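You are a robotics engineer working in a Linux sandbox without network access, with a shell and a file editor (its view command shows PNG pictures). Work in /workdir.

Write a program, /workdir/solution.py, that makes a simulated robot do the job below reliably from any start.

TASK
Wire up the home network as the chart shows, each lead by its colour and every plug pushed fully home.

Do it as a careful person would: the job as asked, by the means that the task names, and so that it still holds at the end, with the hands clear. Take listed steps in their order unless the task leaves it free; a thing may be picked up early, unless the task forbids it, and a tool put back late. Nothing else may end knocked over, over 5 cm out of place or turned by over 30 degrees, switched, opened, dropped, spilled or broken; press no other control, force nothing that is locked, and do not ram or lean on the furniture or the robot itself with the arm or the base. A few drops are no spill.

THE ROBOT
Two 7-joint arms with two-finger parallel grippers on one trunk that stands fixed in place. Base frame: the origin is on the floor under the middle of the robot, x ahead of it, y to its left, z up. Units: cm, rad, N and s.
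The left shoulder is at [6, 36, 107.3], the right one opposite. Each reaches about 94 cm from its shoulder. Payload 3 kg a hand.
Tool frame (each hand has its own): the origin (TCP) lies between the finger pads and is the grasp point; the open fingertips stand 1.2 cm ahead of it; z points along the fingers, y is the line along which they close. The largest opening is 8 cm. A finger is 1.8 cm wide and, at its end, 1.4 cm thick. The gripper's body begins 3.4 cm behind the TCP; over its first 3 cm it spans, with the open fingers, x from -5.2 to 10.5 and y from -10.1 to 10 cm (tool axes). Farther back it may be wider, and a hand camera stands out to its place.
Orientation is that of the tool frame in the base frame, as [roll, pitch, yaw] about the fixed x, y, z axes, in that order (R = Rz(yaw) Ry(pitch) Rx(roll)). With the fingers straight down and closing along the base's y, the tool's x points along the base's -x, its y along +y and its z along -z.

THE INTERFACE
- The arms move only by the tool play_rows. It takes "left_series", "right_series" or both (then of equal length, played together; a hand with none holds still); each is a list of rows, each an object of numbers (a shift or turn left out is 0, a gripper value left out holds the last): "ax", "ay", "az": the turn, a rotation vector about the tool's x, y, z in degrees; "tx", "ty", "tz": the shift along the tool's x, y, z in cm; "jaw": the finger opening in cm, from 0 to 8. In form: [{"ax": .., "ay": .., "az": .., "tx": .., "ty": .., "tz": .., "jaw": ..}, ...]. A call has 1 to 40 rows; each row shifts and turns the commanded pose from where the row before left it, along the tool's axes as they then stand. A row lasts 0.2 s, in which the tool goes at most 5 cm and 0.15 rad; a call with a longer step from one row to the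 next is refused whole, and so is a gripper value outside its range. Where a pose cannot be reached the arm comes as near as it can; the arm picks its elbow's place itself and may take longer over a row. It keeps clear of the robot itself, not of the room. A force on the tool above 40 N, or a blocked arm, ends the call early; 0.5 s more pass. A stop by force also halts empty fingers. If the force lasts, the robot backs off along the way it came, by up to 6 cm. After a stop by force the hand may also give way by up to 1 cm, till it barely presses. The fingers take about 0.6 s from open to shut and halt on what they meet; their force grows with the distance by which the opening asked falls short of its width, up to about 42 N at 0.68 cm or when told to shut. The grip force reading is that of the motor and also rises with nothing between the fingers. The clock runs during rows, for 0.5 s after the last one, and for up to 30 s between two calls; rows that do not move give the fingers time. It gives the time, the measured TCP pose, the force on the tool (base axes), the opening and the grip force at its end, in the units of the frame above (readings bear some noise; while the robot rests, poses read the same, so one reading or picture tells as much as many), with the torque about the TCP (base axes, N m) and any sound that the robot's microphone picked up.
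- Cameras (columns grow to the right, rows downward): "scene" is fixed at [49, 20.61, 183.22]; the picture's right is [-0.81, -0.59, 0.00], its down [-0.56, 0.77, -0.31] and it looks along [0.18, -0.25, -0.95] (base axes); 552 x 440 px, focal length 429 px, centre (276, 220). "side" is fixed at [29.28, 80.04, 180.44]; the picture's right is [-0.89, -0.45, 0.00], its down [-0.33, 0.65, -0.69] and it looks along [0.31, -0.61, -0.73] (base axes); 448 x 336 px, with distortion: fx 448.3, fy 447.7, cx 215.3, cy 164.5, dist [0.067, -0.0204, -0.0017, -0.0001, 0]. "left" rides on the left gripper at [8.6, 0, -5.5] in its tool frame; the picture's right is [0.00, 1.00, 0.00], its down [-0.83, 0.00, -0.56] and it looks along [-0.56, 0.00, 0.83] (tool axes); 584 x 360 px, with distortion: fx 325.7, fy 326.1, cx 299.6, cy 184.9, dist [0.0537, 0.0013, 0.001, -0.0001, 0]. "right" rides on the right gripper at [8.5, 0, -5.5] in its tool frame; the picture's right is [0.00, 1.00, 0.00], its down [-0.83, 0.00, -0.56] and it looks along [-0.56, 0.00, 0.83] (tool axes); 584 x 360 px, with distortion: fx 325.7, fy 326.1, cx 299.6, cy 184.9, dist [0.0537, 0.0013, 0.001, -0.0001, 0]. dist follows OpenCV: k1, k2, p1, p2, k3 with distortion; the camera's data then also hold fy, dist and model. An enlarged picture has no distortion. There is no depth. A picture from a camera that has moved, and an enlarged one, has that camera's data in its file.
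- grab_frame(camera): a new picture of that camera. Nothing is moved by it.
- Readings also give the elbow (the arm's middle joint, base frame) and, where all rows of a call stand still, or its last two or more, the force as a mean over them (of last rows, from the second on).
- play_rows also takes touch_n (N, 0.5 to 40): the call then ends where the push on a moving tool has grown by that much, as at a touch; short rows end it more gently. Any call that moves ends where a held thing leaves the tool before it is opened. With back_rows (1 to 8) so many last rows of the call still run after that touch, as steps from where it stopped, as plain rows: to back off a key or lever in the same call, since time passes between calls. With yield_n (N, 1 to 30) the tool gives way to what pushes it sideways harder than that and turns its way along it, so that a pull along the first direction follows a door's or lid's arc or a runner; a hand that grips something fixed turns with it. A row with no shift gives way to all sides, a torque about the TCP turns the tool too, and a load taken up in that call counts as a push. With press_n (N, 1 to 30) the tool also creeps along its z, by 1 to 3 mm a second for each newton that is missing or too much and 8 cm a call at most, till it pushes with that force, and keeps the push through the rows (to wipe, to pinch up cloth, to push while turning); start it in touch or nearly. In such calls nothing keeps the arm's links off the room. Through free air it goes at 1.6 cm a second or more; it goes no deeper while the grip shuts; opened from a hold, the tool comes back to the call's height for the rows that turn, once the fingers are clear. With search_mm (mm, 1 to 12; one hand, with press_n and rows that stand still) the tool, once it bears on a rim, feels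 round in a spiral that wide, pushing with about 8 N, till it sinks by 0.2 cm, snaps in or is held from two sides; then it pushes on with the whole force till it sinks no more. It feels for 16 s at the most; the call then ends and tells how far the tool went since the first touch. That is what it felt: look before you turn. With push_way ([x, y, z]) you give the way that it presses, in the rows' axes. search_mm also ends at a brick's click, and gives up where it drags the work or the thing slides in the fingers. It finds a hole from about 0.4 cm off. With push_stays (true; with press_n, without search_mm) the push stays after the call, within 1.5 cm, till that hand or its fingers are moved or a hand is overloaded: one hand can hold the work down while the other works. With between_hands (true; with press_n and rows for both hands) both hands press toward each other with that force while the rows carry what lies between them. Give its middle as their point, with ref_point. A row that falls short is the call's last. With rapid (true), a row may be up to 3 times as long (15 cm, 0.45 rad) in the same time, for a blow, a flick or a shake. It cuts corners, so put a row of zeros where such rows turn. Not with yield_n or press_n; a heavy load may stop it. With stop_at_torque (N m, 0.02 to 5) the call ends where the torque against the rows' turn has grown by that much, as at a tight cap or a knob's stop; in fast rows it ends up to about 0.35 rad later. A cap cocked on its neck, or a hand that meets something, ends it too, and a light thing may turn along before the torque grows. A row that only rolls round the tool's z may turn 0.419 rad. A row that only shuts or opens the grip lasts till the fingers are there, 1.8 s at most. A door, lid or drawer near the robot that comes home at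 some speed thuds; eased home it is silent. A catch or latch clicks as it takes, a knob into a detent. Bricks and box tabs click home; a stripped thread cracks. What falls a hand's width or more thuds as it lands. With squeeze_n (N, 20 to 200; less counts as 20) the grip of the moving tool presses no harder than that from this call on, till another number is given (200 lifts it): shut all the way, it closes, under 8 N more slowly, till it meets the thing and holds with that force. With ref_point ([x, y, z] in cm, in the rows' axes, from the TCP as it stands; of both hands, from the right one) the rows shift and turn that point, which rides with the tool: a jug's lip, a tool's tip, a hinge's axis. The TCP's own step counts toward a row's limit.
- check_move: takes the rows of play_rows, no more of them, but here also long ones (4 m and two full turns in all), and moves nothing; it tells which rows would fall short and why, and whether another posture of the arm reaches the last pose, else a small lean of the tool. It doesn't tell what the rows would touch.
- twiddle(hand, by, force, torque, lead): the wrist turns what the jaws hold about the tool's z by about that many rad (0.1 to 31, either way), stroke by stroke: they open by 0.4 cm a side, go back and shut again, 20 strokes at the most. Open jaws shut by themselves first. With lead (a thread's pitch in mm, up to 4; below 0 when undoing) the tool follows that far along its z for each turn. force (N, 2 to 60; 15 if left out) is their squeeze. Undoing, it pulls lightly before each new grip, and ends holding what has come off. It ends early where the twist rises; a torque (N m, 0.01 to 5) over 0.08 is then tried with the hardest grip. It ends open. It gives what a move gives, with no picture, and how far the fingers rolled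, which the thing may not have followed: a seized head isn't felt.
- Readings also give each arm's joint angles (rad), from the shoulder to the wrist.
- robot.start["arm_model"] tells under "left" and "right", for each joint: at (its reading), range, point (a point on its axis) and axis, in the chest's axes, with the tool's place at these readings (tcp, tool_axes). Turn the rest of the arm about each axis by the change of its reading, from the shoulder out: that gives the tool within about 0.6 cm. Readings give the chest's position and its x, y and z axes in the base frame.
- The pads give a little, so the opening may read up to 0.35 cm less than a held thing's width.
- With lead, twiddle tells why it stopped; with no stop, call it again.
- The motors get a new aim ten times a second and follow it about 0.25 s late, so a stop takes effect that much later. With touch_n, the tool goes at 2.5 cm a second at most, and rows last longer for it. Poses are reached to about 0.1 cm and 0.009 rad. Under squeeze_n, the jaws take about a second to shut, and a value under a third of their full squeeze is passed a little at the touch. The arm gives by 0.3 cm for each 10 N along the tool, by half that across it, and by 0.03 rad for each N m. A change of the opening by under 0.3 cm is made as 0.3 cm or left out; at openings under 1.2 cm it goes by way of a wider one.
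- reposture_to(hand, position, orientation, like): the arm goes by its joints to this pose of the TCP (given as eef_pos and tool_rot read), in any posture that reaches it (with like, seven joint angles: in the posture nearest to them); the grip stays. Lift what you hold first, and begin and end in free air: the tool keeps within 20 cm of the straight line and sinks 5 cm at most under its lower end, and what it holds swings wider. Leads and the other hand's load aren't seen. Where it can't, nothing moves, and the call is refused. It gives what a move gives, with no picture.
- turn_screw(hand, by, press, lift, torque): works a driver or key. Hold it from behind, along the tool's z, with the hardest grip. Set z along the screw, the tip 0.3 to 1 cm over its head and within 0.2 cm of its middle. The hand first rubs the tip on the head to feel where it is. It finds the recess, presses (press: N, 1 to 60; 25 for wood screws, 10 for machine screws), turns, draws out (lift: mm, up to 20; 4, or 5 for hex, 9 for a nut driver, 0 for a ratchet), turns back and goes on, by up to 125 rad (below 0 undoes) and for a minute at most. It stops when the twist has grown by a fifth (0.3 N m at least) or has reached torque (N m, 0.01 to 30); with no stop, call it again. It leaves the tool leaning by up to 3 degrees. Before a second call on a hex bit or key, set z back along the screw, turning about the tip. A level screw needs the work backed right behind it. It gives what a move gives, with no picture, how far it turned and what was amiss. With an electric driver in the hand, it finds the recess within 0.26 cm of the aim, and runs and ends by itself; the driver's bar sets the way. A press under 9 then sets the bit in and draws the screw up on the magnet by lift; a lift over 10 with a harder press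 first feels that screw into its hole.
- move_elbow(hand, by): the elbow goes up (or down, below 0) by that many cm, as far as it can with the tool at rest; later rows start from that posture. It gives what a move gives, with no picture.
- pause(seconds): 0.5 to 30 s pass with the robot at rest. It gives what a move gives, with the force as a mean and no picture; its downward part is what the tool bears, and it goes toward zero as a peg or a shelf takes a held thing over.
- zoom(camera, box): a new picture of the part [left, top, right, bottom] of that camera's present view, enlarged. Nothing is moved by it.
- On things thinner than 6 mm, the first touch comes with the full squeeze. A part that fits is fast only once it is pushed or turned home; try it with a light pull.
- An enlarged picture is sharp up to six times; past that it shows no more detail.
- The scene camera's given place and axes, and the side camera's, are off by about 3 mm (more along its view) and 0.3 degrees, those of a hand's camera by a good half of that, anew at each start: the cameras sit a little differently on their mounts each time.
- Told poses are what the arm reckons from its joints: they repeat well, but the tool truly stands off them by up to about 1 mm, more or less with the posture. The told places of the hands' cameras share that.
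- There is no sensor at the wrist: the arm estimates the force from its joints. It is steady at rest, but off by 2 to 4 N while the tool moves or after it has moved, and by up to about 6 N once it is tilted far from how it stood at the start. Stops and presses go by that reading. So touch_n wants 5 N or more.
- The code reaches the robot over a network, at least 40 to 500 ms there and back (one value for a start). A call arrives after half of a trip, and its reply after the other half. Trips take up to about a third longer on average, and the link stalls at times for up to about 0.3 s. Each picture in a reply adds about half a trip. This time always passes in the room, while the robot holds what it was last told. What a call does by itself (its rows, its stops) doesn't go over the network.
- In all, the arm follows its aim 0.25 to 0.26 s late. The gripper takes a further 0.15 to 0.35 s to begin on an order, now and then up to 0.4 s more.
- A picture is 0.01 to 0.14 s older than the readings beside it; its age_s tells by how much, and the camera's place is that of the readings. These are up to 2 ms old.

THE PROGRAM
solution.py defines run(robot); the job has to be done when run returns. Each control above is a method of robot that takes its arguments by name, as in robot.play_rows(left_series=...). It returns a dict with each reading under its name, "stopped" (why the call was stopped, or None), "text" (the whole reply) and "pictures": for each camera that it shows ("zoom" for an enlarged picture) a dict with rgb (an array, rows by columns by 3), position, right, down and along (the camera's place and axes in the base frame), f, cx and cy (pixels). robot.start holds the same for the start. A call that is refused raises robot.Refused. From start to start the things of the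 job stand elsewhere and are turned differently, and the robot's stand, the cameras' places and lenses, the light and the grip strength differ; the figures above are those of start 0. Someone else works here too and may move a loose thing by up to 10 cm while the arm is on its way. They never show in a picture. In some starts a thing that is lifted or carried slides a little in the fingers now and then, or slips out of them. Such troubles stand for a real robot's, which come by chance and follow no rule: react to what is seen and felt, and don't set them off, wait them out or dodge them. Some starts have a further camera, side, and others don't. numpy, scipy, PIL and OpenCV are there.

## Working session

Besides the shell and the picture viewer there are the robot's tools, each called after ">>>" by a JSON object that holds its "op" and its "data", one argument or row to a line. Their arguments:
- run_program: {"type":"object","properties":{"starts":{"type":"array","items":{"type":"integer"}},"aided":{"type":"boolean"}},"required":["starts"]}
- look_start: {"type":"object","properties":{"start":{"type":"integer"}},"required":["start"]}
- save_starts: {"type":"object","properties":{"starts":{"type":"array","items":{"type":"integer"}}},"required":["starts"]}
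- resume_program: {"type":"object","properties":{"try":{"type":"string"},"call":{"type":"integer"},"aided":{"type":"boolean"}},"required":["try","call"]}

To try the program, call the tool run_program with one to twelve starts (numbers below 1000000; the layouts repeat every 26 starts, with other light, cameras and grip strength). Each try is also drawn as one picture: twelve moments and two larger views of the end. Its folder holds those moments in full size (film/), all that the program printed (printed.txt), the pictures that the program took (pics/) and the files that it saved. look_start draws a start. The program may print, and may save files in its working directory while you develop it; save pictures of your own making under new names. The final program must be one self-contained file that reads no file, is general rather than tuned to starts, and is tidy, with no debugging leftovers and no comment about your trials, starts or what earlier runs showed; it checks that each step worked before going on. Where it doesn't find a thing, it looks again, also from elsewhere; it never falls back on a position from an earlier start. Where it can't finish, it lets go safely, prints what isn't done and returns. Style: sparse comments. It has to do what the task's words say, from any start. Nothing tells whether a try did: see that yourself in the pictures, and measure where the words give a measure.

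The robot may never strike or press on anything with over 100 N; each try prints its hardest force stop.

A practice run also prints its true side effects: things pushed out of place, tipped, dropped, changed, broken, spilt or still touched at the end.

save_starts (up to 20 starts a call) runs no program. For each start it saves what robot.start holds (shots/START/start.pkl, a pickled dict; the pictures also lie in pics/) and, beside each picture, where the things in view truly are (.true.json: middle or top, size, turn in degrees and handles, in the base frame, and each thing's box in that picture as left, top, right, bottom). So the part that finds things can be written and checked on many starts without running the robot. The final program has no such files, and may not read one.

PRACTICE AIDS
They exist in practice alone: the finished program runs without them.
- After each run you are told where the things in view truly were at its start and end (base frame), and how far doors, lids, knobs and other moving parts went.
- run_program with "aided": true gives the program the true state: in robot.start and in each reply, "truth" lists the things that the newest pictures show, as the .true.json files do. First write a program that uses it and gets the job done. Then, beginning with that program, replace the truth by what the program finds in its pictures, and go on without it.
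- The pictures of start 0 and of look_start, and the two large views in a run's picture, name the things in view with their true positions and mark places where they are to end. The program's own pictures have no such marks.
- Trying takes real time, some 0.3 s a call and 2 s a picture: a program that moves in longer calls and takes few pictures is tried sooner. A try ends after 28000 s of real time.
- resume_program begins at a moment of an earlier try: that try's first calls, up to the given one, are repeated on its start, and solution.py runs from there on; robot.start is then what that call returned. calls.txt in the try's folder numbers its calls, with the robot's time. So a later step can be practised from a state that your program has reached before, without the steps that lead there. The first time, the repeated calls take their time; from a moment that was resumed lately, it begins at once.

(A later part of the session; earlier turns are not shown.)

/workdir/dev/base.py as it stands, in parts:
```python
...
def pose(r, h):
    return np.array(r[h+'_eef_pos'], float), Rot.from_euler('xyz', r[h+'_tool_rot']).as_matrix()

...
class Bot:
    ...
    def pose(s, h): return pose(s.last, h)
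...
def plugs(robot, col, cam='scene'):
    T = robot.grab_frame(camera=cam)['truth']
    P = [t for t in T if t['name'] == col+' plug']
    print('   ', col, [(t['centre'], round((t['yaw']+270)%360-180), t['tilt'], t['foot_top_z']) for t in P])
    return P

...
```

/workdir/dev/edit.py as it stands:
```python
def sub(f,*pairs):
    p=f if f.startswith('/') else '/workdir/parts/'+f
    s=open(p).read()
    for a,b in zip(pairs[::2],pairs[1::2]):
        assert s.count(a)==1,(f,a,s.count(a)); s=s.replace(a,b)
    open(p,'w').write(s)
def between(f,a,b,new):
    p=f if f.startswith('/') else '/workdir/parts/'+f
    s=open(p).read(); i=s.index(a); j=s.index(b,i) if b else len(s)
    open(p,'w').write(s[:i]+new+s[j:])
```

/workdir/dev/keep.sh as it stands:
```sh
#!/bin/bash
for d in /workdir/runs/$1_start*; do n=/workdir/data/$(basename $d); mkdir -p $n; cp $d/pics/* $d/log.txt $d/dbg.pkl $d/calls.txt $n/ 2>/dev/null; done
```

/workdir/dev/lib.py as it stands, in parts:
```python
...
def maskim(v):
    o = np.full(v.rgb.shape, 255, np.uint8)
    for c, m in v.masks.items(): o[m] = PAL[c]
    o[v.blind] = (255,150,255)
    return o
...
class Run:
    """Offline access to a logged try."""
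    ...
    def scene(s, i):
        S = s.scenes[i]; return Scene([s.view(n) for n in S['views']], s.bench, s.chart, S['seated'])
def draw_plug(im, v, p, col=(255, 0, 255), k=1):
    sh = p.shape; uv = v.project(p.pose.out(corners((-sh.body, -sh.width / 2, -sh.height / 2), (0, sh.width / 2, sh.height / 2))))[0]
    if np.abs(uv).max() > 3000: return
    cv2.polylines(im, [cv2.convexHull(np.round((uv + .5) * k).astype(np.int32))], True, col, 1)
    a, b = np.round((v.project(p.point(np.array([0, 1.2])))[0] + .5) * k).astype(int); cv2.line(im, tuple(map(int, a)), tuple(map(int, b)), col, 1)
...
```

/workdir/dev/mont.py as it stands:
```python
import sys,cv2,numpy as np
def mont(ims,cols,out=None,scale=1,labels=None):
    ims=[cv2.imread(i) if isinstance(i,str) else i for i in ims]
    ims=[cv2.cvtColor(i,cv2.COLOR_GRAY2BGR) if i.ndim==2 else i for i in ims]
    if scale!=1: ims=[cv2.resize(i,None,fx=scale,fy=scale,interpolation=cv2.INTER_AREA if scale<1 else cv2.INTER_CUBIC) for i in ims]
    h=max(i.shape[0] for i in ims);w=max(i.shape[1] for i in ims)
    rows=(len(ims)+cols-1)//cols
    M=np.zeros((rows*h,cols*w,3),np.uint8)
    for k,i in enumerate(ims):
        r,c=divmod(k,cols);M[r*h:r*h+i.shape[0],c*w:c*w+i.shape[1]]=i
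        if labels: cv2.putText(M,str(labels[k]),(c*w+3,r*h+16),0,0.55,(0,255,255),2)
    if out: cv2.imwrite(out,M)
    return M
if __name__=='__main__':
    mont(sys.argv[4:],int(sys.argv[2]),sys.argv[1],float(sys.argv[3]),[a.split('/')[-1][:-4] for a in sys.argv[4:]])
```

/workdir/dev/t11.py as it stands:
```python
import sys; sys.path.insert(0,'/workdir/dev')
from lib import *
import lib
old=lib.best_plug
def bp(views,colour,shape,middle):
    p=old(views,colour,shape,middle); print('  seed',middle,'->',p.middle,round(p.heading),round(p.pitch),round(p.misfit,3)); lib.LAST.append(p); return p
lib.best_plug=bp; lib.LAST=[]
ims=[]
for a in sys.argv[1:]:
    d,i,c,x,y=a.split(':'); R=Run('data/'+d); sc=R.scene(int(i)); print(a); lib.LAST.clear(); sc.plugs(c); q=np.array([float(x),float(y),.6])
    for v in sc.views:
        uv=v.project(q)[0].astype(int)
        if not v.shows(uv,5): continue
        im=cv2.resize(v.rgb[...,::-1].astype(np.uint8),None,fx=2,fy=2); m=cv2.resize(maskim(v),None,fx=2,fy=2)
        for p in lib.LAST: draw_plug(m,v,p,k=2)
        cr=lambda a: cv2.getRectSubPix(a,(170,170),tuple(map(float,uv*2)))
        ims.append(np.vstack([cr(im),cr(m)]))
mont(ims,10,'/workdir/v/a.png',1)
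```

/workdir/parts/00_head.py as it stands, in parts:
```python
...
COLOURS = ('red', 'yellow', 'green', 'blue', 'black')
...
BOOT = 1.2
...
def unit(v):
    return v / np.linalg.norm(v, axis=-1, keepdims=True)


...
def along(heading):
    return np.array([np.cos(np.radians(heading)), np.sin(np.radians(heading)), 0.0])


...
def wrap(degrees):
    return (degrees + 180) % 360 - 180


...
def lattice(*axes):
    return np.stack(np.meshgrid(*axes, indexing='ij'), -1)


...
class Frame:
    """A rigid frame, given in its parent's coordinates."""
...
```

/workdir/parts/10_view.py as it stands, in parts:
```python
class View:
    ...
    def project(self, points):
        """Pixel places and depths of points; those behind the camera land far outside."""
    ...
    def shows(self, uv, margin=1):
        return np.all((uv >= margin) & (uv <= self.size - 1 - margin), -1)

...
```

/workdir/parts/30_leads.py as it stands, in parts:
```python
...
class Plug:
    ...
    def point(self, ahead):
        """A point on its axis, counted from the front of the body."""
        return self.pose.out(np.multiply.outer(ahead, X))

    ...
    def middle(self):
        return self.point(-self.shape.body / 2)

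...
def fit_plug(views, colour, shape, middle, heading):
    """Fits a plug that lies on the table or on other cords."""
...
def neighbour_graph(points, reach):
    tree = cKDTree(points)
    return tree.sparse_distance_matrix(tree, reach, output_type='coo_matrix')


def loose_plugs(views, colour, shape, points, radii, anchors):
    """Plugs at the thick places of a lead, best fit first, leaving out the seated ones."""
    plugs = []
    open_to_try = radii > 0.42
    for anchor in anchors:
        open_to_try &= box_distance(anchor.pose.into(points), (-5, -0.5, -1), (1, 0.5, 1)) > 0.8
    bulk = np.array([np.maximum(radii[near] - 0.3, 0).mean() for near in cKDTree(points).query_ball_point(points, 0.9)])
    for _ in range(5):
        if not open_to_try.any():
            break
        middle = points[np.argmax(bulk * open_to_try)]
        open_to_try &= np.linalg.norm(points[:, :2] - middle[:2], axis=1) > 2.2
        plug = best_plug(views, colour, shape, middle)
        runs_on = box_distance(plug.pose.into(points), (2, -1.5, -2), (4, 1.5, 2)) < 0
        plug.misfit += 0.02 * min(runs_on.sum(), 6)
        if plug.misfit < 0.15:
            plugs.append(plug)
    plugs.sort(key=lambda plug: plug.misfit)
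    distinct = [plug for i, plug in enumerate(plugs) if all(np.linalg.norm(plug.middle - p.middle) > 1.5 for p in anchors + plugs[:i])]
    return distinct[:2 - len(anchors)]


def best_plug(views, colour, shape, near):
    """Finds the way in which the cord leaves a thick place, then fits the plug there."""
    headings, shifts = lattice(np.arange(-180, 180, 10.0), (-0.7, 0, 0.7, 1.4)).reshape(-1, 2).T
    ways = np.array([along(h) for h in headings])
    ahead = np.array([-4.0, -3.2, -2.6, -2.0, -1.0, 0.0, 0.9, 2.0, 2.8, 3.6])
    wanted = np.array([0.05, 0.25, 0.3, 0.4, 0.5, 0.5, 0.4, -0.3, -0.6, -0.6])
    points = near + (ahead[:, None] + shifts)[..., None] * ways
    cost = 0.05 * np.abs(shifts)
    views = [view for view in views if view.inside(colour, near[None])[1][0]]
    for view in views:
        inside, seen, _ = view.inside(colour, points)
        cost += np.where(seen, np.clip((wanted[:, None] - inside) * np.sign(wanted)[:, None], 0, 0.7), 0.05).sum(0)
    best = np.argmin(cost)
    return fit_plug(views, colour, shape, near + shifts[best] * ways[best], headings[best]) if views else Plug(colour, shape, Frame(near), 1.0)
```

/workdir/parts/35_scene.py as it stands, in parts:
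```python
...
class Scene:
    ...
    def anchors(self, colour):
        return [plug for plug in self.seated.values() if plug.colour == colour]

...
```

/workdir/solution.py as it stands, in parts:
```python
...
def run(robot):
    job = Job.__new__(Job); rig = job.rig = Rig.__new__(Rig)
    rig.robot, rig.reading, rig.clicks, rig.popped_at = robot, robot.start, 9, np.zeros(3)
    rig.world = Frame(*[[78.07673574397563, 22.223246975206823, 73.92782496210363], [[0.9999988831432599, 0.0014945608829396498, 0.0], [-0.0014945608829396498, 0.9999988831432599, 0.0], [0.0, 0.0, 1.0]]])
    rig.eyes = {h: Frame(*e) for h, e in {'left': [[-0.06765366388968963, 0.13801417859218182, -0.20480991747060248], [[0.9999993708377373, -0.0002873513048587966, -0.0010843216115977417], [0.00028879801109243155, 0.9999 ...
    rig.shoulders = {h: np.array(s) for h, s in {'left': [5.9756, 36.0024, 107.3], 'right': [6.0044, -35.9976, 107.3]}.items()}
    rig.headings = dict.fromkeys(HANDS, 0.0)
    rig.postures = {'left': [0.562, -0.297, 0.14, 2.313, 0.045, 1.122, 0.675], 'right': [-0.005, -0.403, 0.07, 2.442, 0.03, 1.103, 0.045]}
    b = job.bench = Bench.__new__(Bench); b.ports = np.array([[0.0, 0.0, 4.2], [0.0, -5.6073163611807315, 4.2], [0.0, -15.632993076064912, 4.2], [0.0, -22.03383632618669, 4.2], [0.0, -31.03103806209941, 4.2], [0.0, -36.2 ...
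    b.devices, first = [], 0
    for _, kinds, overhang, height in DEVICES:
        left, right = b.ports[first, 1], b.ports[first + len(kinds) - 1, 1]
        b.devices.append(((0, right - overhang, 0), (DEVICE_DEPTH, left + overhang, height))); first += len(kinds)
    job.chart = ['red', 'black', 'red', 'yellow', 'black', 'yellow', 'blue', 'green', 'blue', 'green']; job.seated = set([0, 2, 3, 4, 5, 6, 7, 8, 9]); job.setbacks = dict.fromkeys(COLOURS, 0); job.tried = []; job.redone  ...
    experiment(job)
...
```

```bash
cd /workdir; bash dev/keep.sh 021; grep -E "SCENE|near|CONFIRM|TAKE|PLUGIN|REST|MADEROOM|inhand" data/021_start51/log.txt | sed -E 's/\[0, 2, 3, 4, 5, 6, 7, 8, 9\]//; s/ +/ /g; s/array//g; s/black//' | cut -c1-130 | head -100
```

```text
SCENE 0 #3 r1073 bla(-9,-6,0.6 h149 p1 m0.05) 
 near 1 #13 r1080 bla(-9,-6,0.7 h153 p3 m0.07) 
 CONFIRM  pinch port1 right cost13.2 [ -8.8 -18.5 1.8 52.8 25. ] open2.2 behind12.1 flip0
 TAKE True
 REST [-15. -21.48 3.97 51.19 25. 0. ]
SCENE 2 #26 r1131 bla(-11,-9,0.6 h132 p-1 m0.04) 
 near 3 #37 r1138 bla(-11,-9,0.8 h128 p-6 m0.04) 
 CONFIRM  pinch port1 left cost11.9 [-11.9 -17.2 2.6 62.4 5. ] open1.6 behind7.5 flip0
 TAKE True
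 REST [-17. -17.2 1.87 12.79 5. 0. ]
SCENE 4 #50 r1195 bla(-21,-8,0.6 h160 p-1 m0.04) 
 near 5 #61 r1203 bla(-21,-8,0.7 h156 p-7 m0.05 ERR -0.1,0.2,-0.1,-3,7) 
 CONFIRM  pinch port1 right cost12.4 [-18. -11.3 2.5 81. 15. ] open1.6 behind3.6 flip0
 TAKE True
 REST [-19. -18.78 1.99 -19.74 15. 0. ]
SCENE 6 #75 r1258 bla(-26,-11,0.6 h-22 p-10 m0.07 ERR -0.7,0.0,-0.2,-178,10) 
 near 7 #85 r1265 bla(-26,-11,0.6 h-23 p-5 m0.06 ERR -0.8,0.0,-0.2,-179,5) 
 CONFIRM  direct port1 left cost2.3 [-26.7 -10.5 1.5 -23. 10.3] open2.8 behind0.0 flip0
 TAKE True
 PLUGIN False
 #104 inhand [('', ([-5.47, -5.63, 4.37]), ([-0.18, -0.02, -0.74]), -77.0, 85)]
 REST [-19. -13.47 1.94 -8.05 10.3 0. ]
SCENE 8 #111 r1482 bla(-20,-12,0.5 h175 p3 m0.04 ERR -0.1,-0.1,-0.2,149,3) 
 near 9 #122 r1490 bla(-20,-13,0.6 h179 p3 m0.05 ERR -0.1,-0.2,-0.1,153,3) 
 CONFIRM  pinch port1 right cost13.2 [-15.7 -22.1 1.3 134.4 5. ] open1.6 behind10.8 flip0
 TAKE True
 REST [-20. -23.63 1.87 86.19 5. 0. ]
SCENE 10 #138 r1543 bla(-19,-12,0.9 h143 p18 m0.04 ERR -0.1,-0.0,-0.1,85,3) 
 near 11 #149 r1549 bla(-19,-12,0.9 h147 p18 m0.02 ERR 0.0,-0.1,-0.1,89,3) 
 CONFIRM  pinch port1 left cost13.8 [-18.8 -16.5 2.2 47. 5. ] open1.6 behind3.6 flip0
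 TAKE True
 REST [-19. -22.5 1.87 -40.14 5. 0. ]
SCENE 12 #163 r1592 bla(-19,-14,0.8 h133 p18 m0.06 ERR 0.0,-0.0,-0.2,92,4) 
 near 13 #173 r1599 bla(-19,-14,1.0 h127 p-7 m0.04 ERR -0.0,0.1,0.1,86,-7) 
 CONFIRM  body port1 right cost11.8 [-18.8 -14.4 2. 126.7 13.4] open2.8 behind0.0 flip0
 TAKE True
 REST [-16. -18.93 1.98 38.5 13.37 0. ]
SCENE 14 #188 r1645 bla(-18,-12,0.9 h126 p12 m0.06 ERR -0.0,-0.1,-0.0,89,-2) 
 near 15 #200 r1657 bla(-18,-12,1.1 h121 p-9 m0.05 ERR -0.0,0.0,0.1,84,-5) 
 CONFIRM  body port1 right cost13.5 [-17.9 -12.7 2. 121.3 10.8] open2.8 behind0.0 flip0
 TAKE True
 REST [-16. -17.22 1.95 38.5 10.8 0. ]
SCENE 16 #215 r1709 bla(-17,-14,0.8 h102 p15 m0.05 ERR 0.0,-0.1,-0.3,76,-1) 
 near 17 #225 r1716 bla(-16,-15,0.4 h-85 p4 m0.06 ERR -0.2,-1.1,-0.7,-111,-12) 
 CONFIRM  body port1 right cost17.8 [-16.4 -14.1 1.4 -84.7 -5.6] open2.3 behind0.0 flip0
 TAKE True
 REST [-19. -18.58 1.88 -29.65 -5.58 0. ]
SCENE 18 #243 r1773 bla(-22,-16,1.0 h139 p19 m0.06 ERR -0.0,-0.1,-0.0,90,5) 
 near 19 #253 r1781 bla(-22,-16,1.0 h134 p-3 m0.04 ERR -0.1,-0.0,0.1,85,-11) 
 CONFIRM  body port1 right cost14.8 [-21.2 -16.3 1.9 134.3 11.8] open2.8 behind0.0 flip0
 TAKE True
 REST [-16. -17.78 1.96 38.5 11.83 0. ]
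SCENE 20 #267 r1824 bla(-17,-14,0.9 h99 p10 m0.07 ERR 0.0,-0.1,-0.1,88,-3) 
 near 21 #279 r1837 bla(-17,-14,1.1 h98 p2 m0.05 ERR 0.0,-0.1,0.1,87,-11) 
 CONFIRM  body port1 right cost16.2 [-16.5 -15.3 1.8 98.1 12. ] open2.3 behind0.0 flip0
 TAKE True
 REST [-19. -19.79 1.96 34.35 11.96 0. ]
SCENE 22 #292 r1881 bla(-21,-15,0.8 h106 p6 m0.09 ERR 0.0,-0.1,0.0,90,1) 
 near 23 #302 r1888 bla(-21,-17,0.4 h-80 p11 m0.06 ERR 0.1,-1.1,-0.4,-96,6) 
 CONFIRM  body port1 right cost18.6 [-21. -15.7 1.3 -80.3 0.6] open2.8 behind0.0 flip0
 TAKE True
 REST [-17. -18.66 1.81 -28.09 0.61 0. ]
SCENE 24 #320 r1942 bla(-22,-14,0.9 h135 p22 m0.06 ERR 0.0,-0.0,-0.1,92,8) 
 near 25 #330 r1951 bla(-22,-14,1.0 h128 p-8 m0.04 ERR -0.0,0.1,0.1,85,-6) 
 CONFIRM  body port1 right cost18.5 [-21.9 -14.7 1.9 128.2 12.4] open2.8 behind0.0 flip0
 TAKE True
 REST [-16. -17.7 1.97 38.5 12.38 0. ]
SCENE 26 #345 r1993 bla(-17,-14,0.6 h95 p5 m0.07 ERR 0.1,-0.1,-0.3,90,-2) 
 near 27 #357 r2006 bla(-16,-15,0.3 h-91 p6 m0.08 ERR 0.2,-1.3,-0.6,-96,-1) 
 CONFIRM None
SCENE 28 #364 r2021 bla(-17,-14,0.7 h93 p2 m0.06 ERR 0.1,-0.1,-0.2,88,-5) 
 near 29 #374 r2029 bla(-16,-15,0.3 h-91 p8 m0.06 ERR 0.3,-1.0,-0.6,-96,1) 
 CONFIRM  direct port1 left cost2.8 [-16.3 -14.1 1.6 -91.4 23.1] open2.3 behind0.0 flip0
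 TAKE True
 PLUGIN False
 #394 inhand [('', ([-5.77, -5.53, 4.97]), ([-0.39, -0.01, -0.66]), 89.0, 109)]
 REST [-19. -18.6 2.06 -32.01 23.08 0. ]
SCENE 30 #402 r2314 bla(-24,-12,0.9 h166 p23 m0.04 ERR -0.1,-0.1,-0.1,88,9) 
 near 31 #413 r2323 bla(-24,-12,1.1 h160 p-12 m0.04 ERR -0.2,0.0,0.1,82,-2) 
 CONFIRM  body port1 right cost21.3 [-22.9 -12.8 2.1 160.2 12.7] open2.8 behind0.0 flip0
 TAKE True
 REST [-16. -17.31 1.97 38.5 12.68 0. ]
SCENE 32 #428 r2369 bla(-18,-11,1.1 h119 p14 m0.06 ERR 0.0,0.3,0.1,90,-0) 
 near 33 #440 r2380 bla(-17,-11,1.2 h100 p-16 m0.05 ERR -0.2,-0.1,0.3,71,2) 
 CONFIRM  pinch port1 left cost25.0 [-17.9 -14.5 1.8 37.4 5. ] open1.6 behind1.8 flip0
 TAKE True
 REST [-20. -19. 1.87 -39.33 5. 0. ]
SCENE 34 #453 r2427 bla(-23,-14,1.6 h-62 p51 m0.07 ERR -0.7,-2.1,0.6,-110,37) ('MISSING', [('', ([-24., -12., 1.]))])
 near 35 #463 r2435 bla(-23,-13,0.4 h-72 p9 m0.05 ERR 0.0,-0.9,-0.6,-120,-5) 
 CONFIRM  pinch port1 right cost26.0 [-24.7 -17.3 2.4 67.4 5. ] open1.6 behind0.8 flip0
 TAKE True
 REST [-19. -17.26 1.87 107.34 5. 0. ]
SCENE 36 #476 r2480 bla(-19,-13,0.9 h129 p24 m0.09 ERR 0.0,0.1,-0.1,89,12) 
 near 37 #486 r2487 bla(-19,-13,1.1 h110 p-16 m0.05 ERR -0.2,-0.0,0.3,70,4) 
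 CONFIRM  pinch port1 left cost27.0 [-20. -18.1 2. 67.6 5. ] open1.6 behind4.3 flip0
 TAKE True
 REST [-18. -22.62 1.87 -2.54 5. 0. ]
SCENE 38 #501 r2545 bla(-25,-14,0.4 h-37 p-1 m0.07 ERR 0.0,-0.8,-0.6,-95,-13) 
 near 39 #511 r2552 bla(-26,-14,0.7 h-34 p-7 m0.05 ERR -0.1,-0.5,-0.2,-92,-7) 
 CONFIRM  direct port1 left cost1.5 [-26.2 -13.2 1.6 -33.8 12.8] open2.8 behind0.0 flip0
```

```bash
cd /workdir; python3 dev/t11.py 021_start51:6:black:-26:-11 021_start51:7:black:-26:-11 021_start51:16:black:-17:-14 021_start51:17:black:-17:-14 021_start51:23:black:-21:-15 021_start51:28:black:-17:-14 021_start51:29:black:-17:-14 021_start51:34:black:-24:-12 021_start51:39:black:-25:-14
```

```text
021_start51:6:black:-26:-11
  seed [-25.53 -11.19   0.45] -> [-26.1  -10.72   0.57] -22 -10 0.073
021_start51:7:black:-26:-11
  seed [-25.58 -10.99   0.45] -> [-26.1  -10.74   0.58] -23 -5 0.057
021_start51:16:black:-17:-14
  seed [-16.47 -13.88   0.65] -> [-16.6  -13.5    0.85] 102 15 0.046
021_start51:17:black:-17:-14
  seed [-16.37 -14.6    0.65] -> [-16.33 -14.77   0.42] -85 4 0.063
021_start51:23:black:-21:-15
  seed [-20.97 -16.35   0.65] -> [-20.85 -16.63   0.42] -80 11 0.058
021_start51:28:black:-17:-14
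  seed [-16.71 -14.48   0.65] -> [-16.63 -14.02   0.66] 93 2 0.057
021_start51:29:black:-17:-14
  seed [-16.37 -14.83   0.65] -> [-16.34 -15.09   0.25] -91 8 0.063
021_start51:34:black:-24:-12
  seed [-24.14 -12.09   0.65] -> [-24.43 -12.09   1.23] 44 -71 0.099
  seed [-22.6  -13.75   0.25] -> [-22.98 -14.22   1.65] -62 51 0.074
021_start51:39:black:-25:-14
  seed [-25.44 -13.7    0.65] -> [-25.58 -13.58   0.71] -34 -7 0.047
```

View /workdir/v/a.png

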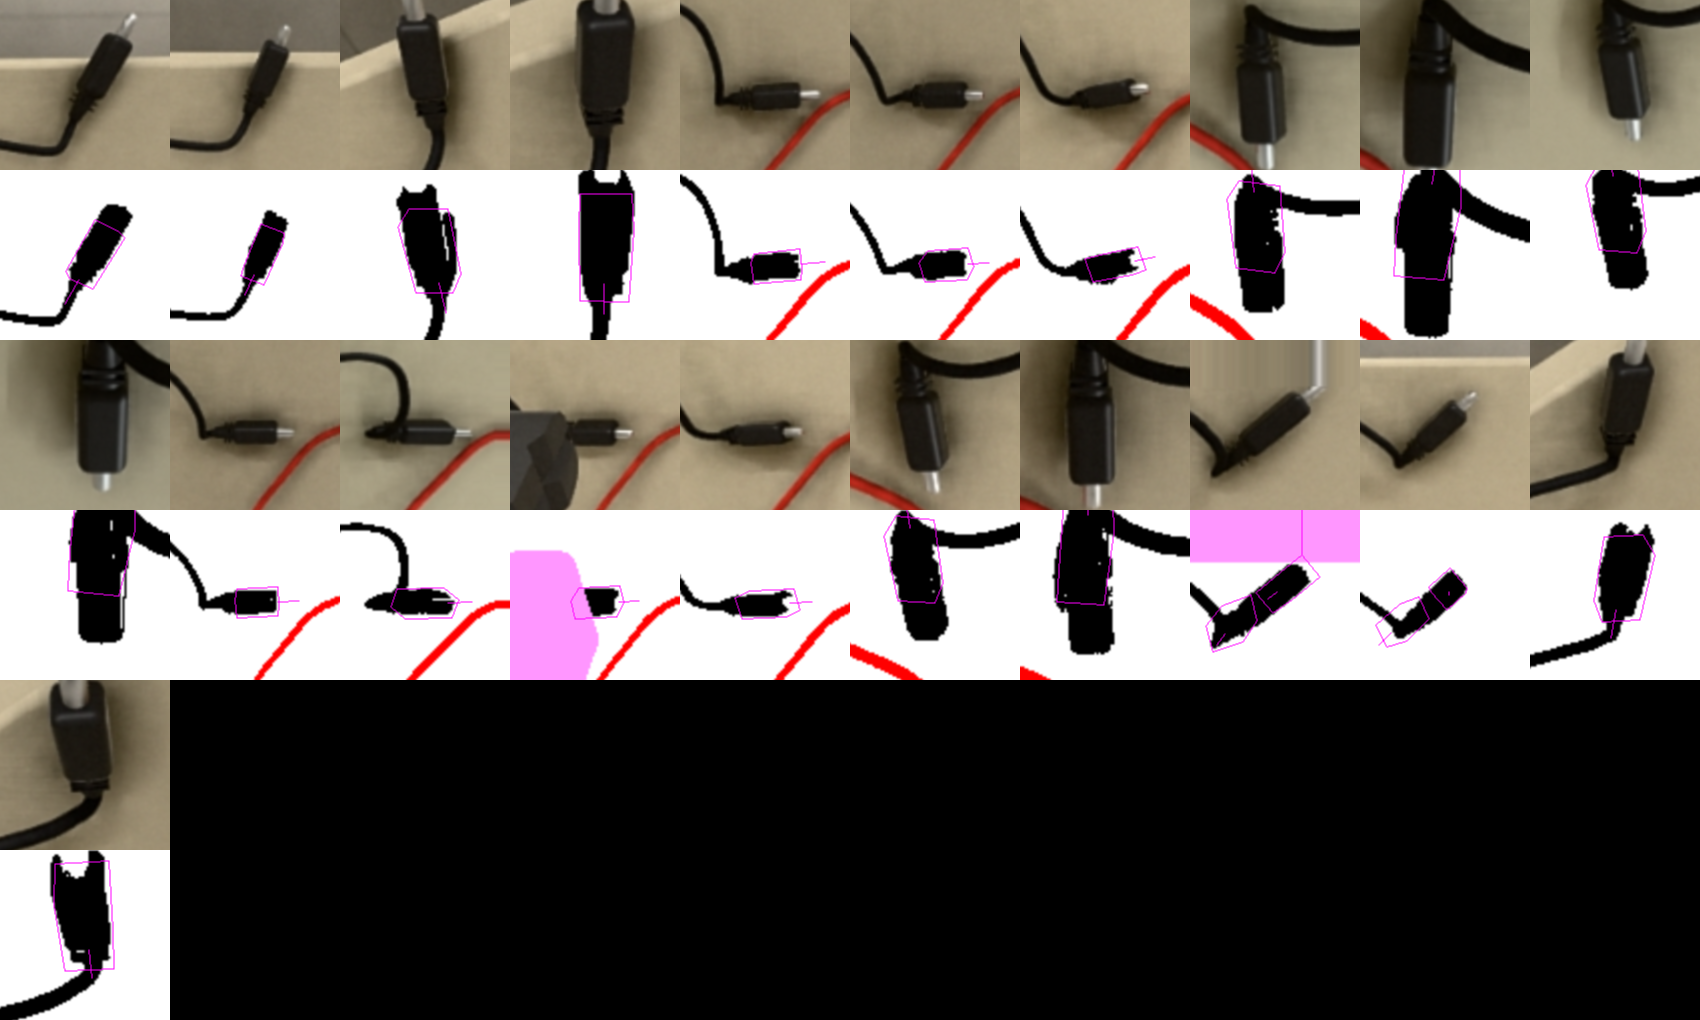

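```bash
cd /workdir; python3 - <<'E'
import sys; sys.path.insert(0,'dev')
from edit import *
sub('30_leads.py',"""        middle = points[np.argmax(bulk * open_to_try)]
        open_to_try &= np.linalg.norm(points[:, :2] - middle[:2], axis=1) > 2.2
        plug = best_plug(views, colour, shape, middle)
""","""        seed = np.argmax(bulk * open_to_try)
        offsets = (points - points[seed]) * (1, 1, 0)
        open_to_try &= np.linalg.norm(offsets, axis=1) > 2.2
        onward = np.abs(dijkstra(neighbour_graph(points[:, :2], 1.0), False, seed) - 3.5) < 1
        plug = best_plug(views, colour, shape, points[seed], unit(offsets[onward]).sum(0) / max(onward.sum(), 3))
""",
'''def best_plug(views, colour, shape, near):
    """Finds the way in which the cord leaves a thick place, then fits the plug there."""''',
'''def best_plug(views, colour, shape, near, toward_cord):
    """Finds the way in which the cord leaves a thick place, then fits the plug there."""''',
"""0.05).sum(0)
    best""","""0.05).sum(0)
        cost += 2.5 * np.maximum(ways @ toward_cord, 0)
    best""")
E
sed -i 's/def bp(views,colour,shape,middle):/def bp(views,colour,shape,middle,t):/; s/p=old(views,colour,shape,middle)/p=old(views,colour,shape,middle,t)/' dev/t11.py
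python3 dev/t11.py 021_start51:6:black:-26:-11 021_start51:7:black:-26:-11 021_start51:17:black:-17:-14 021_start51:23:black:-21:-15 021_start51:29:black:-17:-14 021_start51:34:black:-24:-12 021_start51:39:black:-25:-14
cat > dev/t14.py <<'E'
import sys; sys.path.insert(0,'/workdir/dev')
from lib import *
import lib
old=lib.best_plug
def bp(views,colour,shape,middle,t):
    p=old(views,colour,shape,middle,t); q=old(views,colour,shape,middle,0*t)
    lib.N[0]+=1
    if abs(wrap(p.heading-q.heading))>15 and min(p.misfit,q.misfit)<.15:
        T=[t for v in views for t in v.truth if t[0]==colour]; t=min(T,key=lambda t:np.linalg.norm(t[1]-middle),default=None)
        m=lambda p:np.linalg.norm(p.point((p.shape.nose - p.shape.body - BOOT) / 2)-t[1]) if t else 9
        print('%s:%s:%.0f:%.0f'%(lib.TAG,colour,*middle[:2]),'old %.0f m%.2f e%.1f new %.0f m%.2f e%.1f'%(q.heading,q.misfit,m(q),p.heading,p.misfit,m(p)),t and round(t[2]),flush=True)
    return p
lib.best_plug=bp; lib.N=[0]
for d in sys.argv[1:]:
    R=Run(d)
    for i,S in enumerate(R.scenes):
        lib.TAG='%s:%d'%(d[5:],i); sc=R.scene(i)
        for c in COLOURS: sc.plugs(c)
print(lib.N)
E
(timeout 560 python3 dev/t14.py data/021_start51 data/017_start{24,39,41} > /tmp/m1.txt 2>&1 &
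timeout 560 python3 dev/t14.py data/014_start{13,22} data/017_start48 data/019_start{65,74} > /tmp/m2.txt 2>&1; wait); cat /tmp/m1.txt /tmp/m2.txt
```

```text
021_start51:6:black:-26:-11
  seed [-25.53 -11.19   0.45] -> [-25.83 -11.36   0.19] 54 2 0.177
021_start51:7:black:-26:-11
  seed [-25.58 -10.99   0.45] -> [-26.33 -10.75   0.82] -9 -40 0.121
021_start51:17:black:-17:-14
  seed [-16.37 -14.6    0.65] -> [-16.72 -13.5    1.18] 96 -9 0.044
021_start51:23:black:-21:-15
  seed [-20.97 -16.35   0.65] -> [-21.29 -15.38   0.85] 103 -6 0.041
021_start51:29:black:-17:-14
  seed [-16.37 -14.83   0.65] -> [-16.61 -13.77   0.89] 90 -15 0.042
021_start51:34:black:-24:-12
  seed [-24.14 -12.09   0.65] -> [-24.83 -12.02   0.85] 43 21 0.239
  seed [-22.6  -13.75   0.25] -> [-22.98 -14.22   1.65] -62 51 0.074
021_start51:39:black:-25:-14
  seed [-25.44 -13.7    0.65] -> [-25.59 -13.58   0.71] -34 -6 0.048
021_start51:6:black:-26:-11 old -22 m0.07 e0.8 new 54 m0.18 e1.6 156
021_start51:17:black:-16:-15 old -85 m0.06 e1.3 new 96 m0.04 e0.1 26
021_start51:23:black:-21:-16 old -80 m0.06 e1.2 new 103 m0.04 e0.1 16
021_start51:27:black:-17:-15 old -91 m0.08 e1.4 new 91 m0.05 e0.1 5
021_start51:29:black:-16:-15 old -91 m0.06 e1.2 new 90 m0.04 e0.2 5
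021_start51:37:black:-18:-14 old -83 m0.09 e1.7 new -63 m0.18 e1.6 40
021_start51:42:black:-20:-12 old -87 m0.08 e1.6 new 78 m0.07 e0.1 74
021_start51:46:black:-17:-16 old -35 m0.11 e1.6 new 135 m0.08 e0.4 130
021_start51:52:black:-21:-19 old -58 m0.08 e1.7 new 114 m0.06 e0.1 124
021_start51:57:black:-16:-18 old -71 m0.14 e1.7 new 101 m0.11 e0.7 2
021_start51:58:black:-16:-18 old -97 m0.25 e2.3 new 105 m0.06 e0.8 2
021_start51:60:black:-16:-18 old -70 m0.12 e1.7 new 92 m0.06 e0.1 2
021_start51:62:black:-16:-12 old -40 m0.09 e1.5 new 128 m0.10 e0.3 78
021_start51:63:black:-16:-12 old -47 m0.09 e1.6 new 127 m0.05 e0.2 78
021_start51:65:black:-15:-12 old -38 m0.07 e1.4 new 130 m0.04 e0.4 115
021_start51:67:black:-15:-12 old -37 m0.06 e1.3 new 130 m0.04 e0.6 115
021_start51:70:black:-15:-16 old -59 m0.12 e1.6 new 111 m0.09 e0.8 29
021_start51:71:black:-15:-16 old -47 m0.11 e1.6 new 108 m0.08 e0.5 29
021_start51:73:black:-15:-15 old -41 m0.15 e2.0 new 113 m0.09 e0.5 82
021_start51:76:black:-19:-20 old -65 m0.14 e1.3 new -43 m0.15 e1.9 45
021_start51:81:black:-13:-19 old -99 m0.04 e1.8 new 71 m0.04 e0.2 3
017_start24:43:red:-15:-12 old -11 m0.12 e9.0 new -148 m0.10 e8.5 -54
017_start39:7:yellow:-18:-50 old 97 m1.00 e0.8 new -84 m0.02 e0.2 -84
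017_start39:29:yellow:-13:-20 old -159 m0.06 e0.6 new 32 m0.05 e0.2 33
017_start41:9:green:-14:-60 old 48 m0.01 e0.4 new -150 m1.00 e3.6 49
017_start41:12:yellow:-15:-27 old 101 m0.08 e2.6 new -62 m0.06 e0.4 -60
017_start41:19:green:-15:-52 old 93 m0.05 e0.9 new -83 m0.31 e2.4 92
017_start41:21:green:-15:-51 old 95 m1.00 e1.0 new -68 m0.08 e1.5 92
[606]
014_start13:3:yellow:-3:-39 old 129 m0.14 e2.5 new -174 m1.00 e2.8 -43
014_start13:5:yellow:-2:-41 old 135 m0.04 e0.3 new -43 m0.04 e0.3 -43
014_start13:5:yellow:-10:-15 old 173 m1.00 e0.8 new 136 m0.07 e0.6 52
014_start13:19:yellow:-16:-40 old 86 m0.07 e0.7 new -82 m0.04 e0.3 -83
014_start13:29:black:-4:-23 old 146 m0.06 e1.7 new -95 m0.05 e1.3 -79
014_start13:37:black:-3:-25 old 146 m0.11 e0.5 new -174 m0.13 e1.0 -79
014_start22:0:black:-3:-7 old -137 m0.10 e0.7 new -112 m0.07 e0.6 67
014_start22:1:black:-3:-7 old -161 m0.07 e0.3 new 135 m1.00 e0.6 67
014_start22:11:red:-18:-23 old 50 m0.09 e0.4 new -93 m1.00 e0.9 -92
014_start22:11:yellow:-18:-38 old -84 m0.03 e0.9 new 87 m0.57 e1.7 -87
014_start22:13:blue:-20:-32 old -78 m0.04 e0.3 new 103 m0.02 e0.2 103
014_start22:25:yellow:-19:-38 old -94 m0.02 e0.2 new 88 m0.68 e2.1 -87
014_start22:27:yellow:-18:-39 old 92 m0.04 e0.2 new -89 m0.02 e0.3 -88
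014_start22:28:red:-18:-25 old -87 m1.00 e0.3 new 89 m0.10 e1.0 -84
017_start48:9:yellow:-18:-40 old 115 m0.07 e0.3 new -125 m0.10 e0.3 -87
017_start48:21:black:-12:-12 old -154 m0.07 e0.9 new 130 m0.14 e1.4 24
017_start48:31:black:-15:-37 old 93 m0.10 e0.8 new -82 m0.02 e0.2 -80
017_start48:35:blue:-9:-71 old 89 m1.00 e0.7 new -65 m0.02 e0.4 -60
019_start65:11:black:-11:-29 old -65 m0.02 e0.4 new 82 m0.38 e4.0 -66
019_start65:23:yellow:-11:-11 old -99 m0.14 e1.2 new 75 m0.16 e0.9 154
019_start74:0:black:-3:-7 old 176 m0.24 e0.6 new 65 m0.02 e0.1 67
019_start74:5:yellow:-19:-38 old -87 m1.00 e0.4 new 85 m0.07 e0.8 -87
[795]
```

```bash
cd /workdir; cp dev/parts_018/30_leads.py /tmp/old_leads.py; python3 - <<'E'
import sys; sys.path.insert(0,'dev')
from edit import *
between('30_leads.py',"        seed = np.argmax(bulk * open_to_try)","        runs_on =","""        middle = points[np.argmax(bulk * open_to_try)]
        open_to_try &= np.linalg.norm(points[:, :2] - middle[:2], axis=1) > 2.2
        plug = min(plugs_either_way(views, colour, shape, middle), key=lambda plug: plug.misfit + 0.06 * facing(plug, points))
""")
between('30_leads.py',"def best_plug",None,'''def facing(plug, points):
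    """From -1 where the nearby cord lies behind the plug to 1 where it lies before its nose."""
    offsets = (points - plug.middle) * (1, 1, 0)
    around = offsets[np.abs(np.linalg.norm(offsets, axis=1) - 4.2) < 1.2]
    return unit(around).sum(0) @ plug.pose.axes[:, 0] / max(len(around), 5)


def plugs_either_way(views, colour, shape, near):
    """Fits a plug at a thick place, for the likeliest heading and for the likeliest one against that."""
    views = [view for view in views if view.inside(colour, near[None])[1][0]]
    if not views:
        return [Plug(colour, shape, Frame(near), 1.0)]
    headings, shifts = lattice(np.arange(-180, 180, 10.0), (-0.7, 0, 0.7, 1.4)).reshape(-1, 2).T
    ways = np.array([along(h) for h in headings])
    ahead = np.array([-4.0, -3.2, -2.6, -2.0, -1.0, 0.0, 0.9, 2.0, 2.8, 3.6])
    wanted = np.array([0.05, 0.25, 0.3, 0.4, 0.5, 0.5, 0.4, -0.3, -0.6, -0.6])
    points = near + (ahead[:, None] + shifts)[..., None] * ways
    cost = 0.05 * np.abs(shifts)
    for view in views:
        inside, seen, _ = view.inside(colour, points)
        cost += np.where(seen, np.clip((wanted[:, None] - inside) * np.sign(wanted)[:, None], 0, 0.7), 0.05).sum(0)
    first = np.argmin(cost)
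    second = np.argmin(np.where(ways @ ways[first] < -0.9, cost, np.inf))
    return [fit_plug(views, colour, shape, near + shifts[i] * ways[i], headings[i]) for i in (first, second)]
''')
E
cat > dev/t14.py <<'E'
import sys; sys.path.insert(0,'/workdir/dev')
from lib import *
import lib
G=dict(lib.__dict__); s=open('/workdir/dev/parts_018/30_leads.py').read(); exec(s[s.index('def loose_plugs'):],G)
N=0
for d in sys.argv[1:]:
    R=Run(d)
    for i,S in enumerate(R.scenes):
        sc=R.scene(i)
        for c in COLOURS:
            new=sc.plugs(c)
            if len(sc.anchors(c))==2 or not len(sc.cords[c]): continue
            old=G['loose_plugs'](sc.views,c,sc.shapes[c],sc.cords[c],sc.radii[c],sc.anchors(c)); N+=len(new)
            T=[t for v in sc.views for t in v.truth if t[0]==c]
            def f(p):
                m=p.point((p.shape.nose - p.shape.body - BOOT) / 2); t=min(T,key=lambda t:np.linalg.norm(t[1]-m),default=None)
                return '(%.0f,%.0f h%.0f m%.2f e%.1f t%.0f)'%(*p.middle[:2],p.heading,p.misfit,np.linalg.norm(m-t[1]) if t else 9,t[2] if t else 0)
            same=lambda p,q: np.linalg.norm(p.middle-q.middle)<.5 and abs(wrap(p.heading-q.heading))<15
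            a=[f(p) for p in old if not any(same(p,q) for q in new)]; b=[f(p) for p in new if not any(same(p,q) for q in old)]
            if a or b: print(d[5:].replace('_start',':'),i,len(S['views']),c[:3],*a,'->',*b,flush=True)
print(N)
E
(timeout 575 python3 dev/t14.py data/017_start{24,39,41} data/019_start65 > /tmp/m1.txt 2>&1 &
timeout 575 python3 dev/t14.py data/014_start{13,22} data/017_start48 data/019_start74 > /tmp/m2.txt 2>&1; wait); cat /tmp/m1.txt /tmp/m2.txt
```

```text
017:24 4 2 yel (-12,-27 h68 m0.06 e0.8 t-95) -> (-12,-28 h-97 m0.02 e0.3 t-95)
017:24 6 2 yel (-12,-26 h74 m0.10 e1.7 t-95) ->
017:41 21 2 gre -> (-15,-53 h-68 m0.08 e1.5 t92)
019:65 6 6 blu -> (-22,-34 h114 m0.07 e0.2 t107)
635
014:13 3 2 yel (-4,-40 h129 m0.14 e2.5 t-43) ->
014:13 5 2 yel -> (-2,-40 h-64 m0.02 e1.2 t-43)
014:13 29 2 bla (-3,-23 h146 m0.12 e1.7 t-79) -> (-4,-24 h-57 m0.05 e1.2 t-79)
014:13 31 6 bla -> (-2,-25 h-52 m0.04 e1.0 t-79)
014:22 1 2 bla (-3,-7 h-161 m0.07 e0.3 t67) -> (-2,-7 h67 m0.02 e0.2 t67)
014:22 10 6 yel -> (-19,-39 h-83 m0.08 e0.3 t-87)
014:22 13 2 blu -> (-20,-32 h103 m0.02 e0.2 t103)
014:22 14 6 yel -> (-19,-39 h-72 m0.09 e0.5 t-87)
014:22 16 6 yel -> (-19,-39 h-84 m0.10 e0.3 t-87)
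014:22 24 6 yel -> (-19,-39 h-92 m0.07 e0.2 t-87)
014:22 27 2 yel -> (-18,-39 h-89 m0.02 e0.3 t-88)
014:22 28 2 red -> (-18,-24 h89 m0.10 e1.0 t-84)
017:48 11 2 bla (-10,11 h61 m0.05 e0.1 t63) -> (-11,9 h-129 m0.08 e2.0 t63)
017:48 31 2 bla (-15,-36 h93 m0.10 e0.8 t-80) -> (-15,-37 h-82 m0.02 e0.2 t-80)
017:48 35 2 blu -> (-10,-72 h-67 m0.02 e0.3 t-60)
019:74 11 2 blu (-20,-33 h97 m0.04 e0.9 t94) -> (-20,-34 h-71 m0.07 e1.9 t94)
590
```

```bash
cd /workdir; cat > dev/t11.py <<'E'
import sys; sys.path.insert(0,'/workdir/dev')
from lib import *
import lib
old=lib.plugs_either_way
def bp(views,colour,shape,middle):
    P=old(views,colour,shape,middle)
    print('  seed',middle,'->',*[(p.middle,round(p.heading),round(p.pitch),round(p.misfit,3),round(facing(p,sc.cords[colour]),1)) for p in P]); return P
lib.plugs_either_way=bp
ims=[]
for a in sys.argv[1:]:
    d,i,c,x,y=a.split(':'); R=Run('data/'+d); sc=R.scene(int(i)); print(a); P=sc.plugs(c); q=np.array([float(x),float(y),.6])
    for v in sc.views:
        uv=v.project(q)[0].astype(int)
        if not v.shows(uv,-40): continue
        k=2 if len(sc.views)>2 else 1
        im=cv2.resize(v.rgb[...,::-1].astype(np.uint8),None,fx=k,fy=k); m=cv2.resize(maskim(v),None,fx=k,fy=k)
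        for p in P: draw_plug(m,v,p,k=k)
        cr=lambda a: cv2.getRectSubPix(a,(200,200),tuple(map(float,uv*k)))
        ims.append(np.vstack([cr(im),cr(m)]))
mont(ims,8,'/workdir/v/a.png',1)
E
python3 dev/t11.py 017_start41:21:green:-15:-53 014_start22:28:red:-18:-24 017_start48:11:black:-10:10 019_start74:11:blue:-20:-33 2>&1 | sed 's/array//g; s/np.float64//g'
```

```text
017_start41:21:green:-15:-53
  seed [-15.11 -50.87   1.05] -> (([-14.85, -50.75,   1.28]), 95, 4, 1.0, (1.0)) (([-14.6 , -52.66,   0.92]), -68, -10, (0.083), (-1.0))
014_start22:28:red:-18:-24
  seed [-18.17 -24.9    0.65] -> (([-17.97, -25.43,   0.75]), -87, 5, 1.0, (0.2)) (([-18.15, -23.97,   0.65]), 89, -10, (0.102), (-1.0))
017_start48:11:black:-10:10
  seed [-9.74 10.65  0.65] -> (([-9.75, 10.81,  0.74]), 61, -2, (0.045), (-0.2)) (([-10.8 ,   8.91,   0.35]), -129, -6, (0.081), (-1.0))
019_start74:11:blue:-20:-33
  seed [-20.21 -31.67   1.05] -> (([-20.01, -32.6 ,   0.78]), 97, 14, (0.039), (0.0)) (([-19.72, -33.64,   0.51]), -71, -9, (0.069), (-1.0))
```

View /workdir/v/a.png

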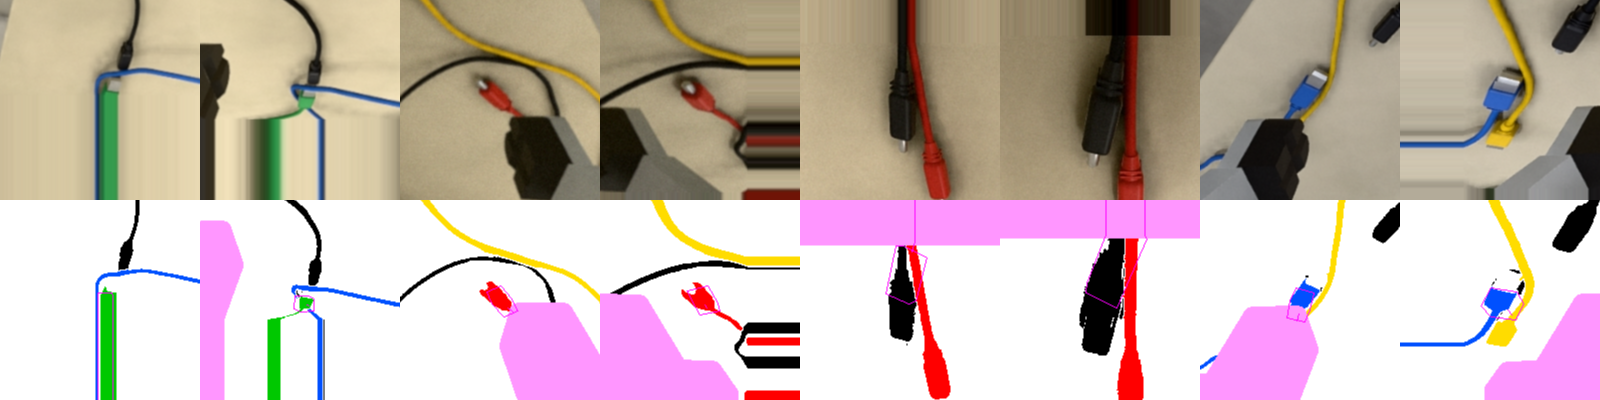

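```bash
cd /workdir; sed -i 's/axis=1) - 4.2) < 1.2\]/axis=1) - 5) < 1.2]/' parts/30_leads.py; python3 dev/t11.py 017_start41:21:green:-15:-53 014_start22:28:red:-18:-24 017_start48:11:black:-10:10 019_start74:11:blue:-20:-33 2>&1 | sed 's/array//g; s/np.float64//g'; (timeout 550 python3 dev/t14.py data/021_start51 > /tmp/m1.txt 2>&1 &
timeout 550 python3 dev/t14.py data/014_start{13,22} > /tmp/m2.txt 2>&1; wait); cat /tmp/m1.txt /tmp/m2.txt
```

```text
017_start41:21:green:-15:-53
  seed [-15.11 -50.87   1.05] -> (([-14.85, -50.75,   1.28]), 95, 4, 1.0, (1.0)) (([-14.6 , -52.66,   0.92]), -68, -10, (0.083), (-1.0))
014_start22:28:red:-18:-24
  seed [-18.17 -24.9    0.65] -> (([-17.97, -25.43,   0.75]), -87, 5, 1.0, (0.0)) (([-18.15, -23.97,   0.65]), 89, -10, (0.102), (-0.8))
017_start48:11:black:-10:10
  seed [-9.74 10.65  0.65] -> (([-9.75, 10.81,  0.74]), 61, -2, (0.045), (0.0)) (([-10.8 ,   8.91,   0.35]), -129, -6, (0.081), (-0.4))
019_start74:11:blue:-20:-33
  seed [-20.21 -31.67   1.05] -> (([-20.01, -32.6 ,   0.78]), 97, 14, (0.039), (0.0)) (([-19.72, -33.64,   0.51]), -71, -9, (0.069), (0.4))
021:51 6 6 bla (-26,-11 h-22 m0.07 e0.8 t156) -> (-27,-10 h154 m0.02 e0.1 t156)
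021:51 17 2 bla (-16,-15 h-85 m0.06 e1.3 t26) -> (-17,-14 h96 m0.04 e0.1 t26)
021:51 23 2 bla (-21,-17 h-80 m0.06 e1.2 t16) -> (-21,-15 h103 m0.04 e0.1 t16)
021:51 27 2 bla (-16,-15 h-91 m0.08 e1.4 t5) -> (-17,-14 h91 m0.05 e0.1 t5)
021:51 29 2 bla (-16,-15 h-91 m0.06 e1.2 t5) -> (-17,-14 h90 m0.04 e0.2 t5)
021:51 34 6 bla (-23,-14 h-62 m0.07 e2.3 t48) -> (-24,-12 h129 m0.05 e0.1 t48)
021:51 35 2 bla (-23,-13 h-72 m0.05 e1.1 t48) -> (-24,-12 h128 m0.06 e0.1 t48)
021:51 38 6 bla (-25,-14 h-37 m0.07 e1.0 t58) -> (-26,-13 h150 m0.04 e0.4 t58)
021:51 39 2 bla (-26,-14 h-34 m0.05 e0.6 t58) -> (-26,-13 h147 m0.04 e0.3 t58)
021:51 42 6 bla (-20,-13 h-87 m0.08 e1.6 t74) -> (-20,-12 h78 m0.07 e0.1 t74)
021:51 45 2 bla (-20,-12 h-131 m0.11 e1.5 t61) -> (-19,-10 h48 m0.06 e0.3 t61)
021:51 46 6 bla (-16,-16 h-35 m0.11 e1.6 t130) -> (-17,-15 h135 m0.08 e0.4 t130)
021:51 47 2 bla (-17,-15 h134 m0.04 e0.2 t130) -> (-16,-16 h154 m0.03 e1.4 t130)
021:51 48 6 bla (-17,-16 h-37 m0.11 e1.7 t124) -> (-18,-14 h130 m0.08 e0.5 t124)
021:51 50 2 bla (-18,-16 h-53 m0.06 e1.4 t124) -> (-18,-14 h119 m0.08 e0.2 t124)
021:51 52 2 bla (-20,-20 h-58 m0.08 e1.7 t124) -> (-21,-19 h114 m0.06 e0.1 t124)
021:51 57 6 bla (-16,-18 h-71 m0.14 e1.7 t2) -> (-16,-17 h101 m0.11 e0.7 t2)
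021:51 58 2 bla -> (-16,-17 h105 m0.06 e0.8 t2)
021:51 60 2 bla (-16,-18 h-70 m0.12 e1.7 t2) -> (-17,-17 h92 m0.06 e0.1 t2)
021:51 61 2 bla (-16,-18 h-79 m0.04 e1.7 t2) -> (-17,-17 h84 m0.04 e0.3 t2)
021:51 62 6 bla (-16,-12 h-40 m0.09 e1.5 t78) -> (-17,-10 h128 m0.10 e0.3 t78)
021:51 63 2 bla (-16,-12 h-47 m0.09 e1.6 t78) -> (-17,-11 h127 m0.05 e0.2 t78)
021:51 65 2 bla (-15,-12 h-38 m0.07 e1.4 t115) -> (-16,-11 h130 m0.04 e0.4 t115)
021:51 66 6 bla (-15,-12 h-41 m0.06 e1.3 t115) -> (-16,-11 h134 m0.11 e0.1 t115)
021:51 68 2 bla (-15,-12 h-72 m0.09 e1.3 t115) -> (-16,-11 h125 m0.05 e0.0 t115)
021:51 70 6 bla (-15,-17 h-59 m0.12 e1.6 t29) -> (-16,-15 h111 m0.09 e0.8 t29)
021:51 71 2 bla (-15,-17 h-47 m0.11 e1.6 t29) -> (-16,-15 h108 m0.08 e0.5 t29)
021:51 72 6 bla (-15,-16 h-50 m0.11 e1.9 t82) -> (-16,-14 h117 m0.08 e0.3 t82)
021:51 73 2 bla -> (-16,-15 h113 m0.09 e0.5 t82)
021:51 76 6 bla (-19,-20 h-65 m0.14 e1.3 t45) -> (-20,-19 h119 m0.09 e0.5 t45)
021:51 78 6 bla -> (-13,-19 h80 m0.06 e0.6 t24)
021:51 81 2 bla (-13,-20 h-99 m0.04 e1.8 t3) -> (-13,-18 h71 m0.04 e0.2 t3)
85
014:13 3 2 yel (-4,-40 h129 m0.14 e2.5 t-43) ->
014:13 5 2 yel -> (-2,-40 h-64 m0.02 e1.2 t-43)
014:13 29 2 bla (-3,-23 h146 m0.12 e1.7 t-79) -> (-4,-24 h-57 m0.05 e1.2 t-79)
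014:13 31 6 bla -> (-2,-25 h-52 m0.04 e1.0 t-79)
014:22 1 2 bla (-3,-7 h-161 m0.07 e0.3 t67) -> (-2,-7 h67 m0.02 e0.2 t67)
014:22 10 6 yel -> (-19,-39 h-83 m0.08 e0.3 t-87)
014:22 13 2 blu -> (-20,-32 h103 m0.02 e0.2 t103)
014:22 14 6 yel -> (-19,-39 h-72 m0.09 e0.5 t-87)
014:22 16 6 yel -> (-19,-39 h-84 m0.10 e0.3 t-87)
014:22 24 6 yel -> (-19,-39 h-92 m0.07 e0.2 t-87)
014:22 27 2 yel -> (-18,-39 h-89 m0.02 e0.3 t-88)
014:22 28 2 red -> (-18,-24 h89 m0.10 e1.0 t-84)
324
```

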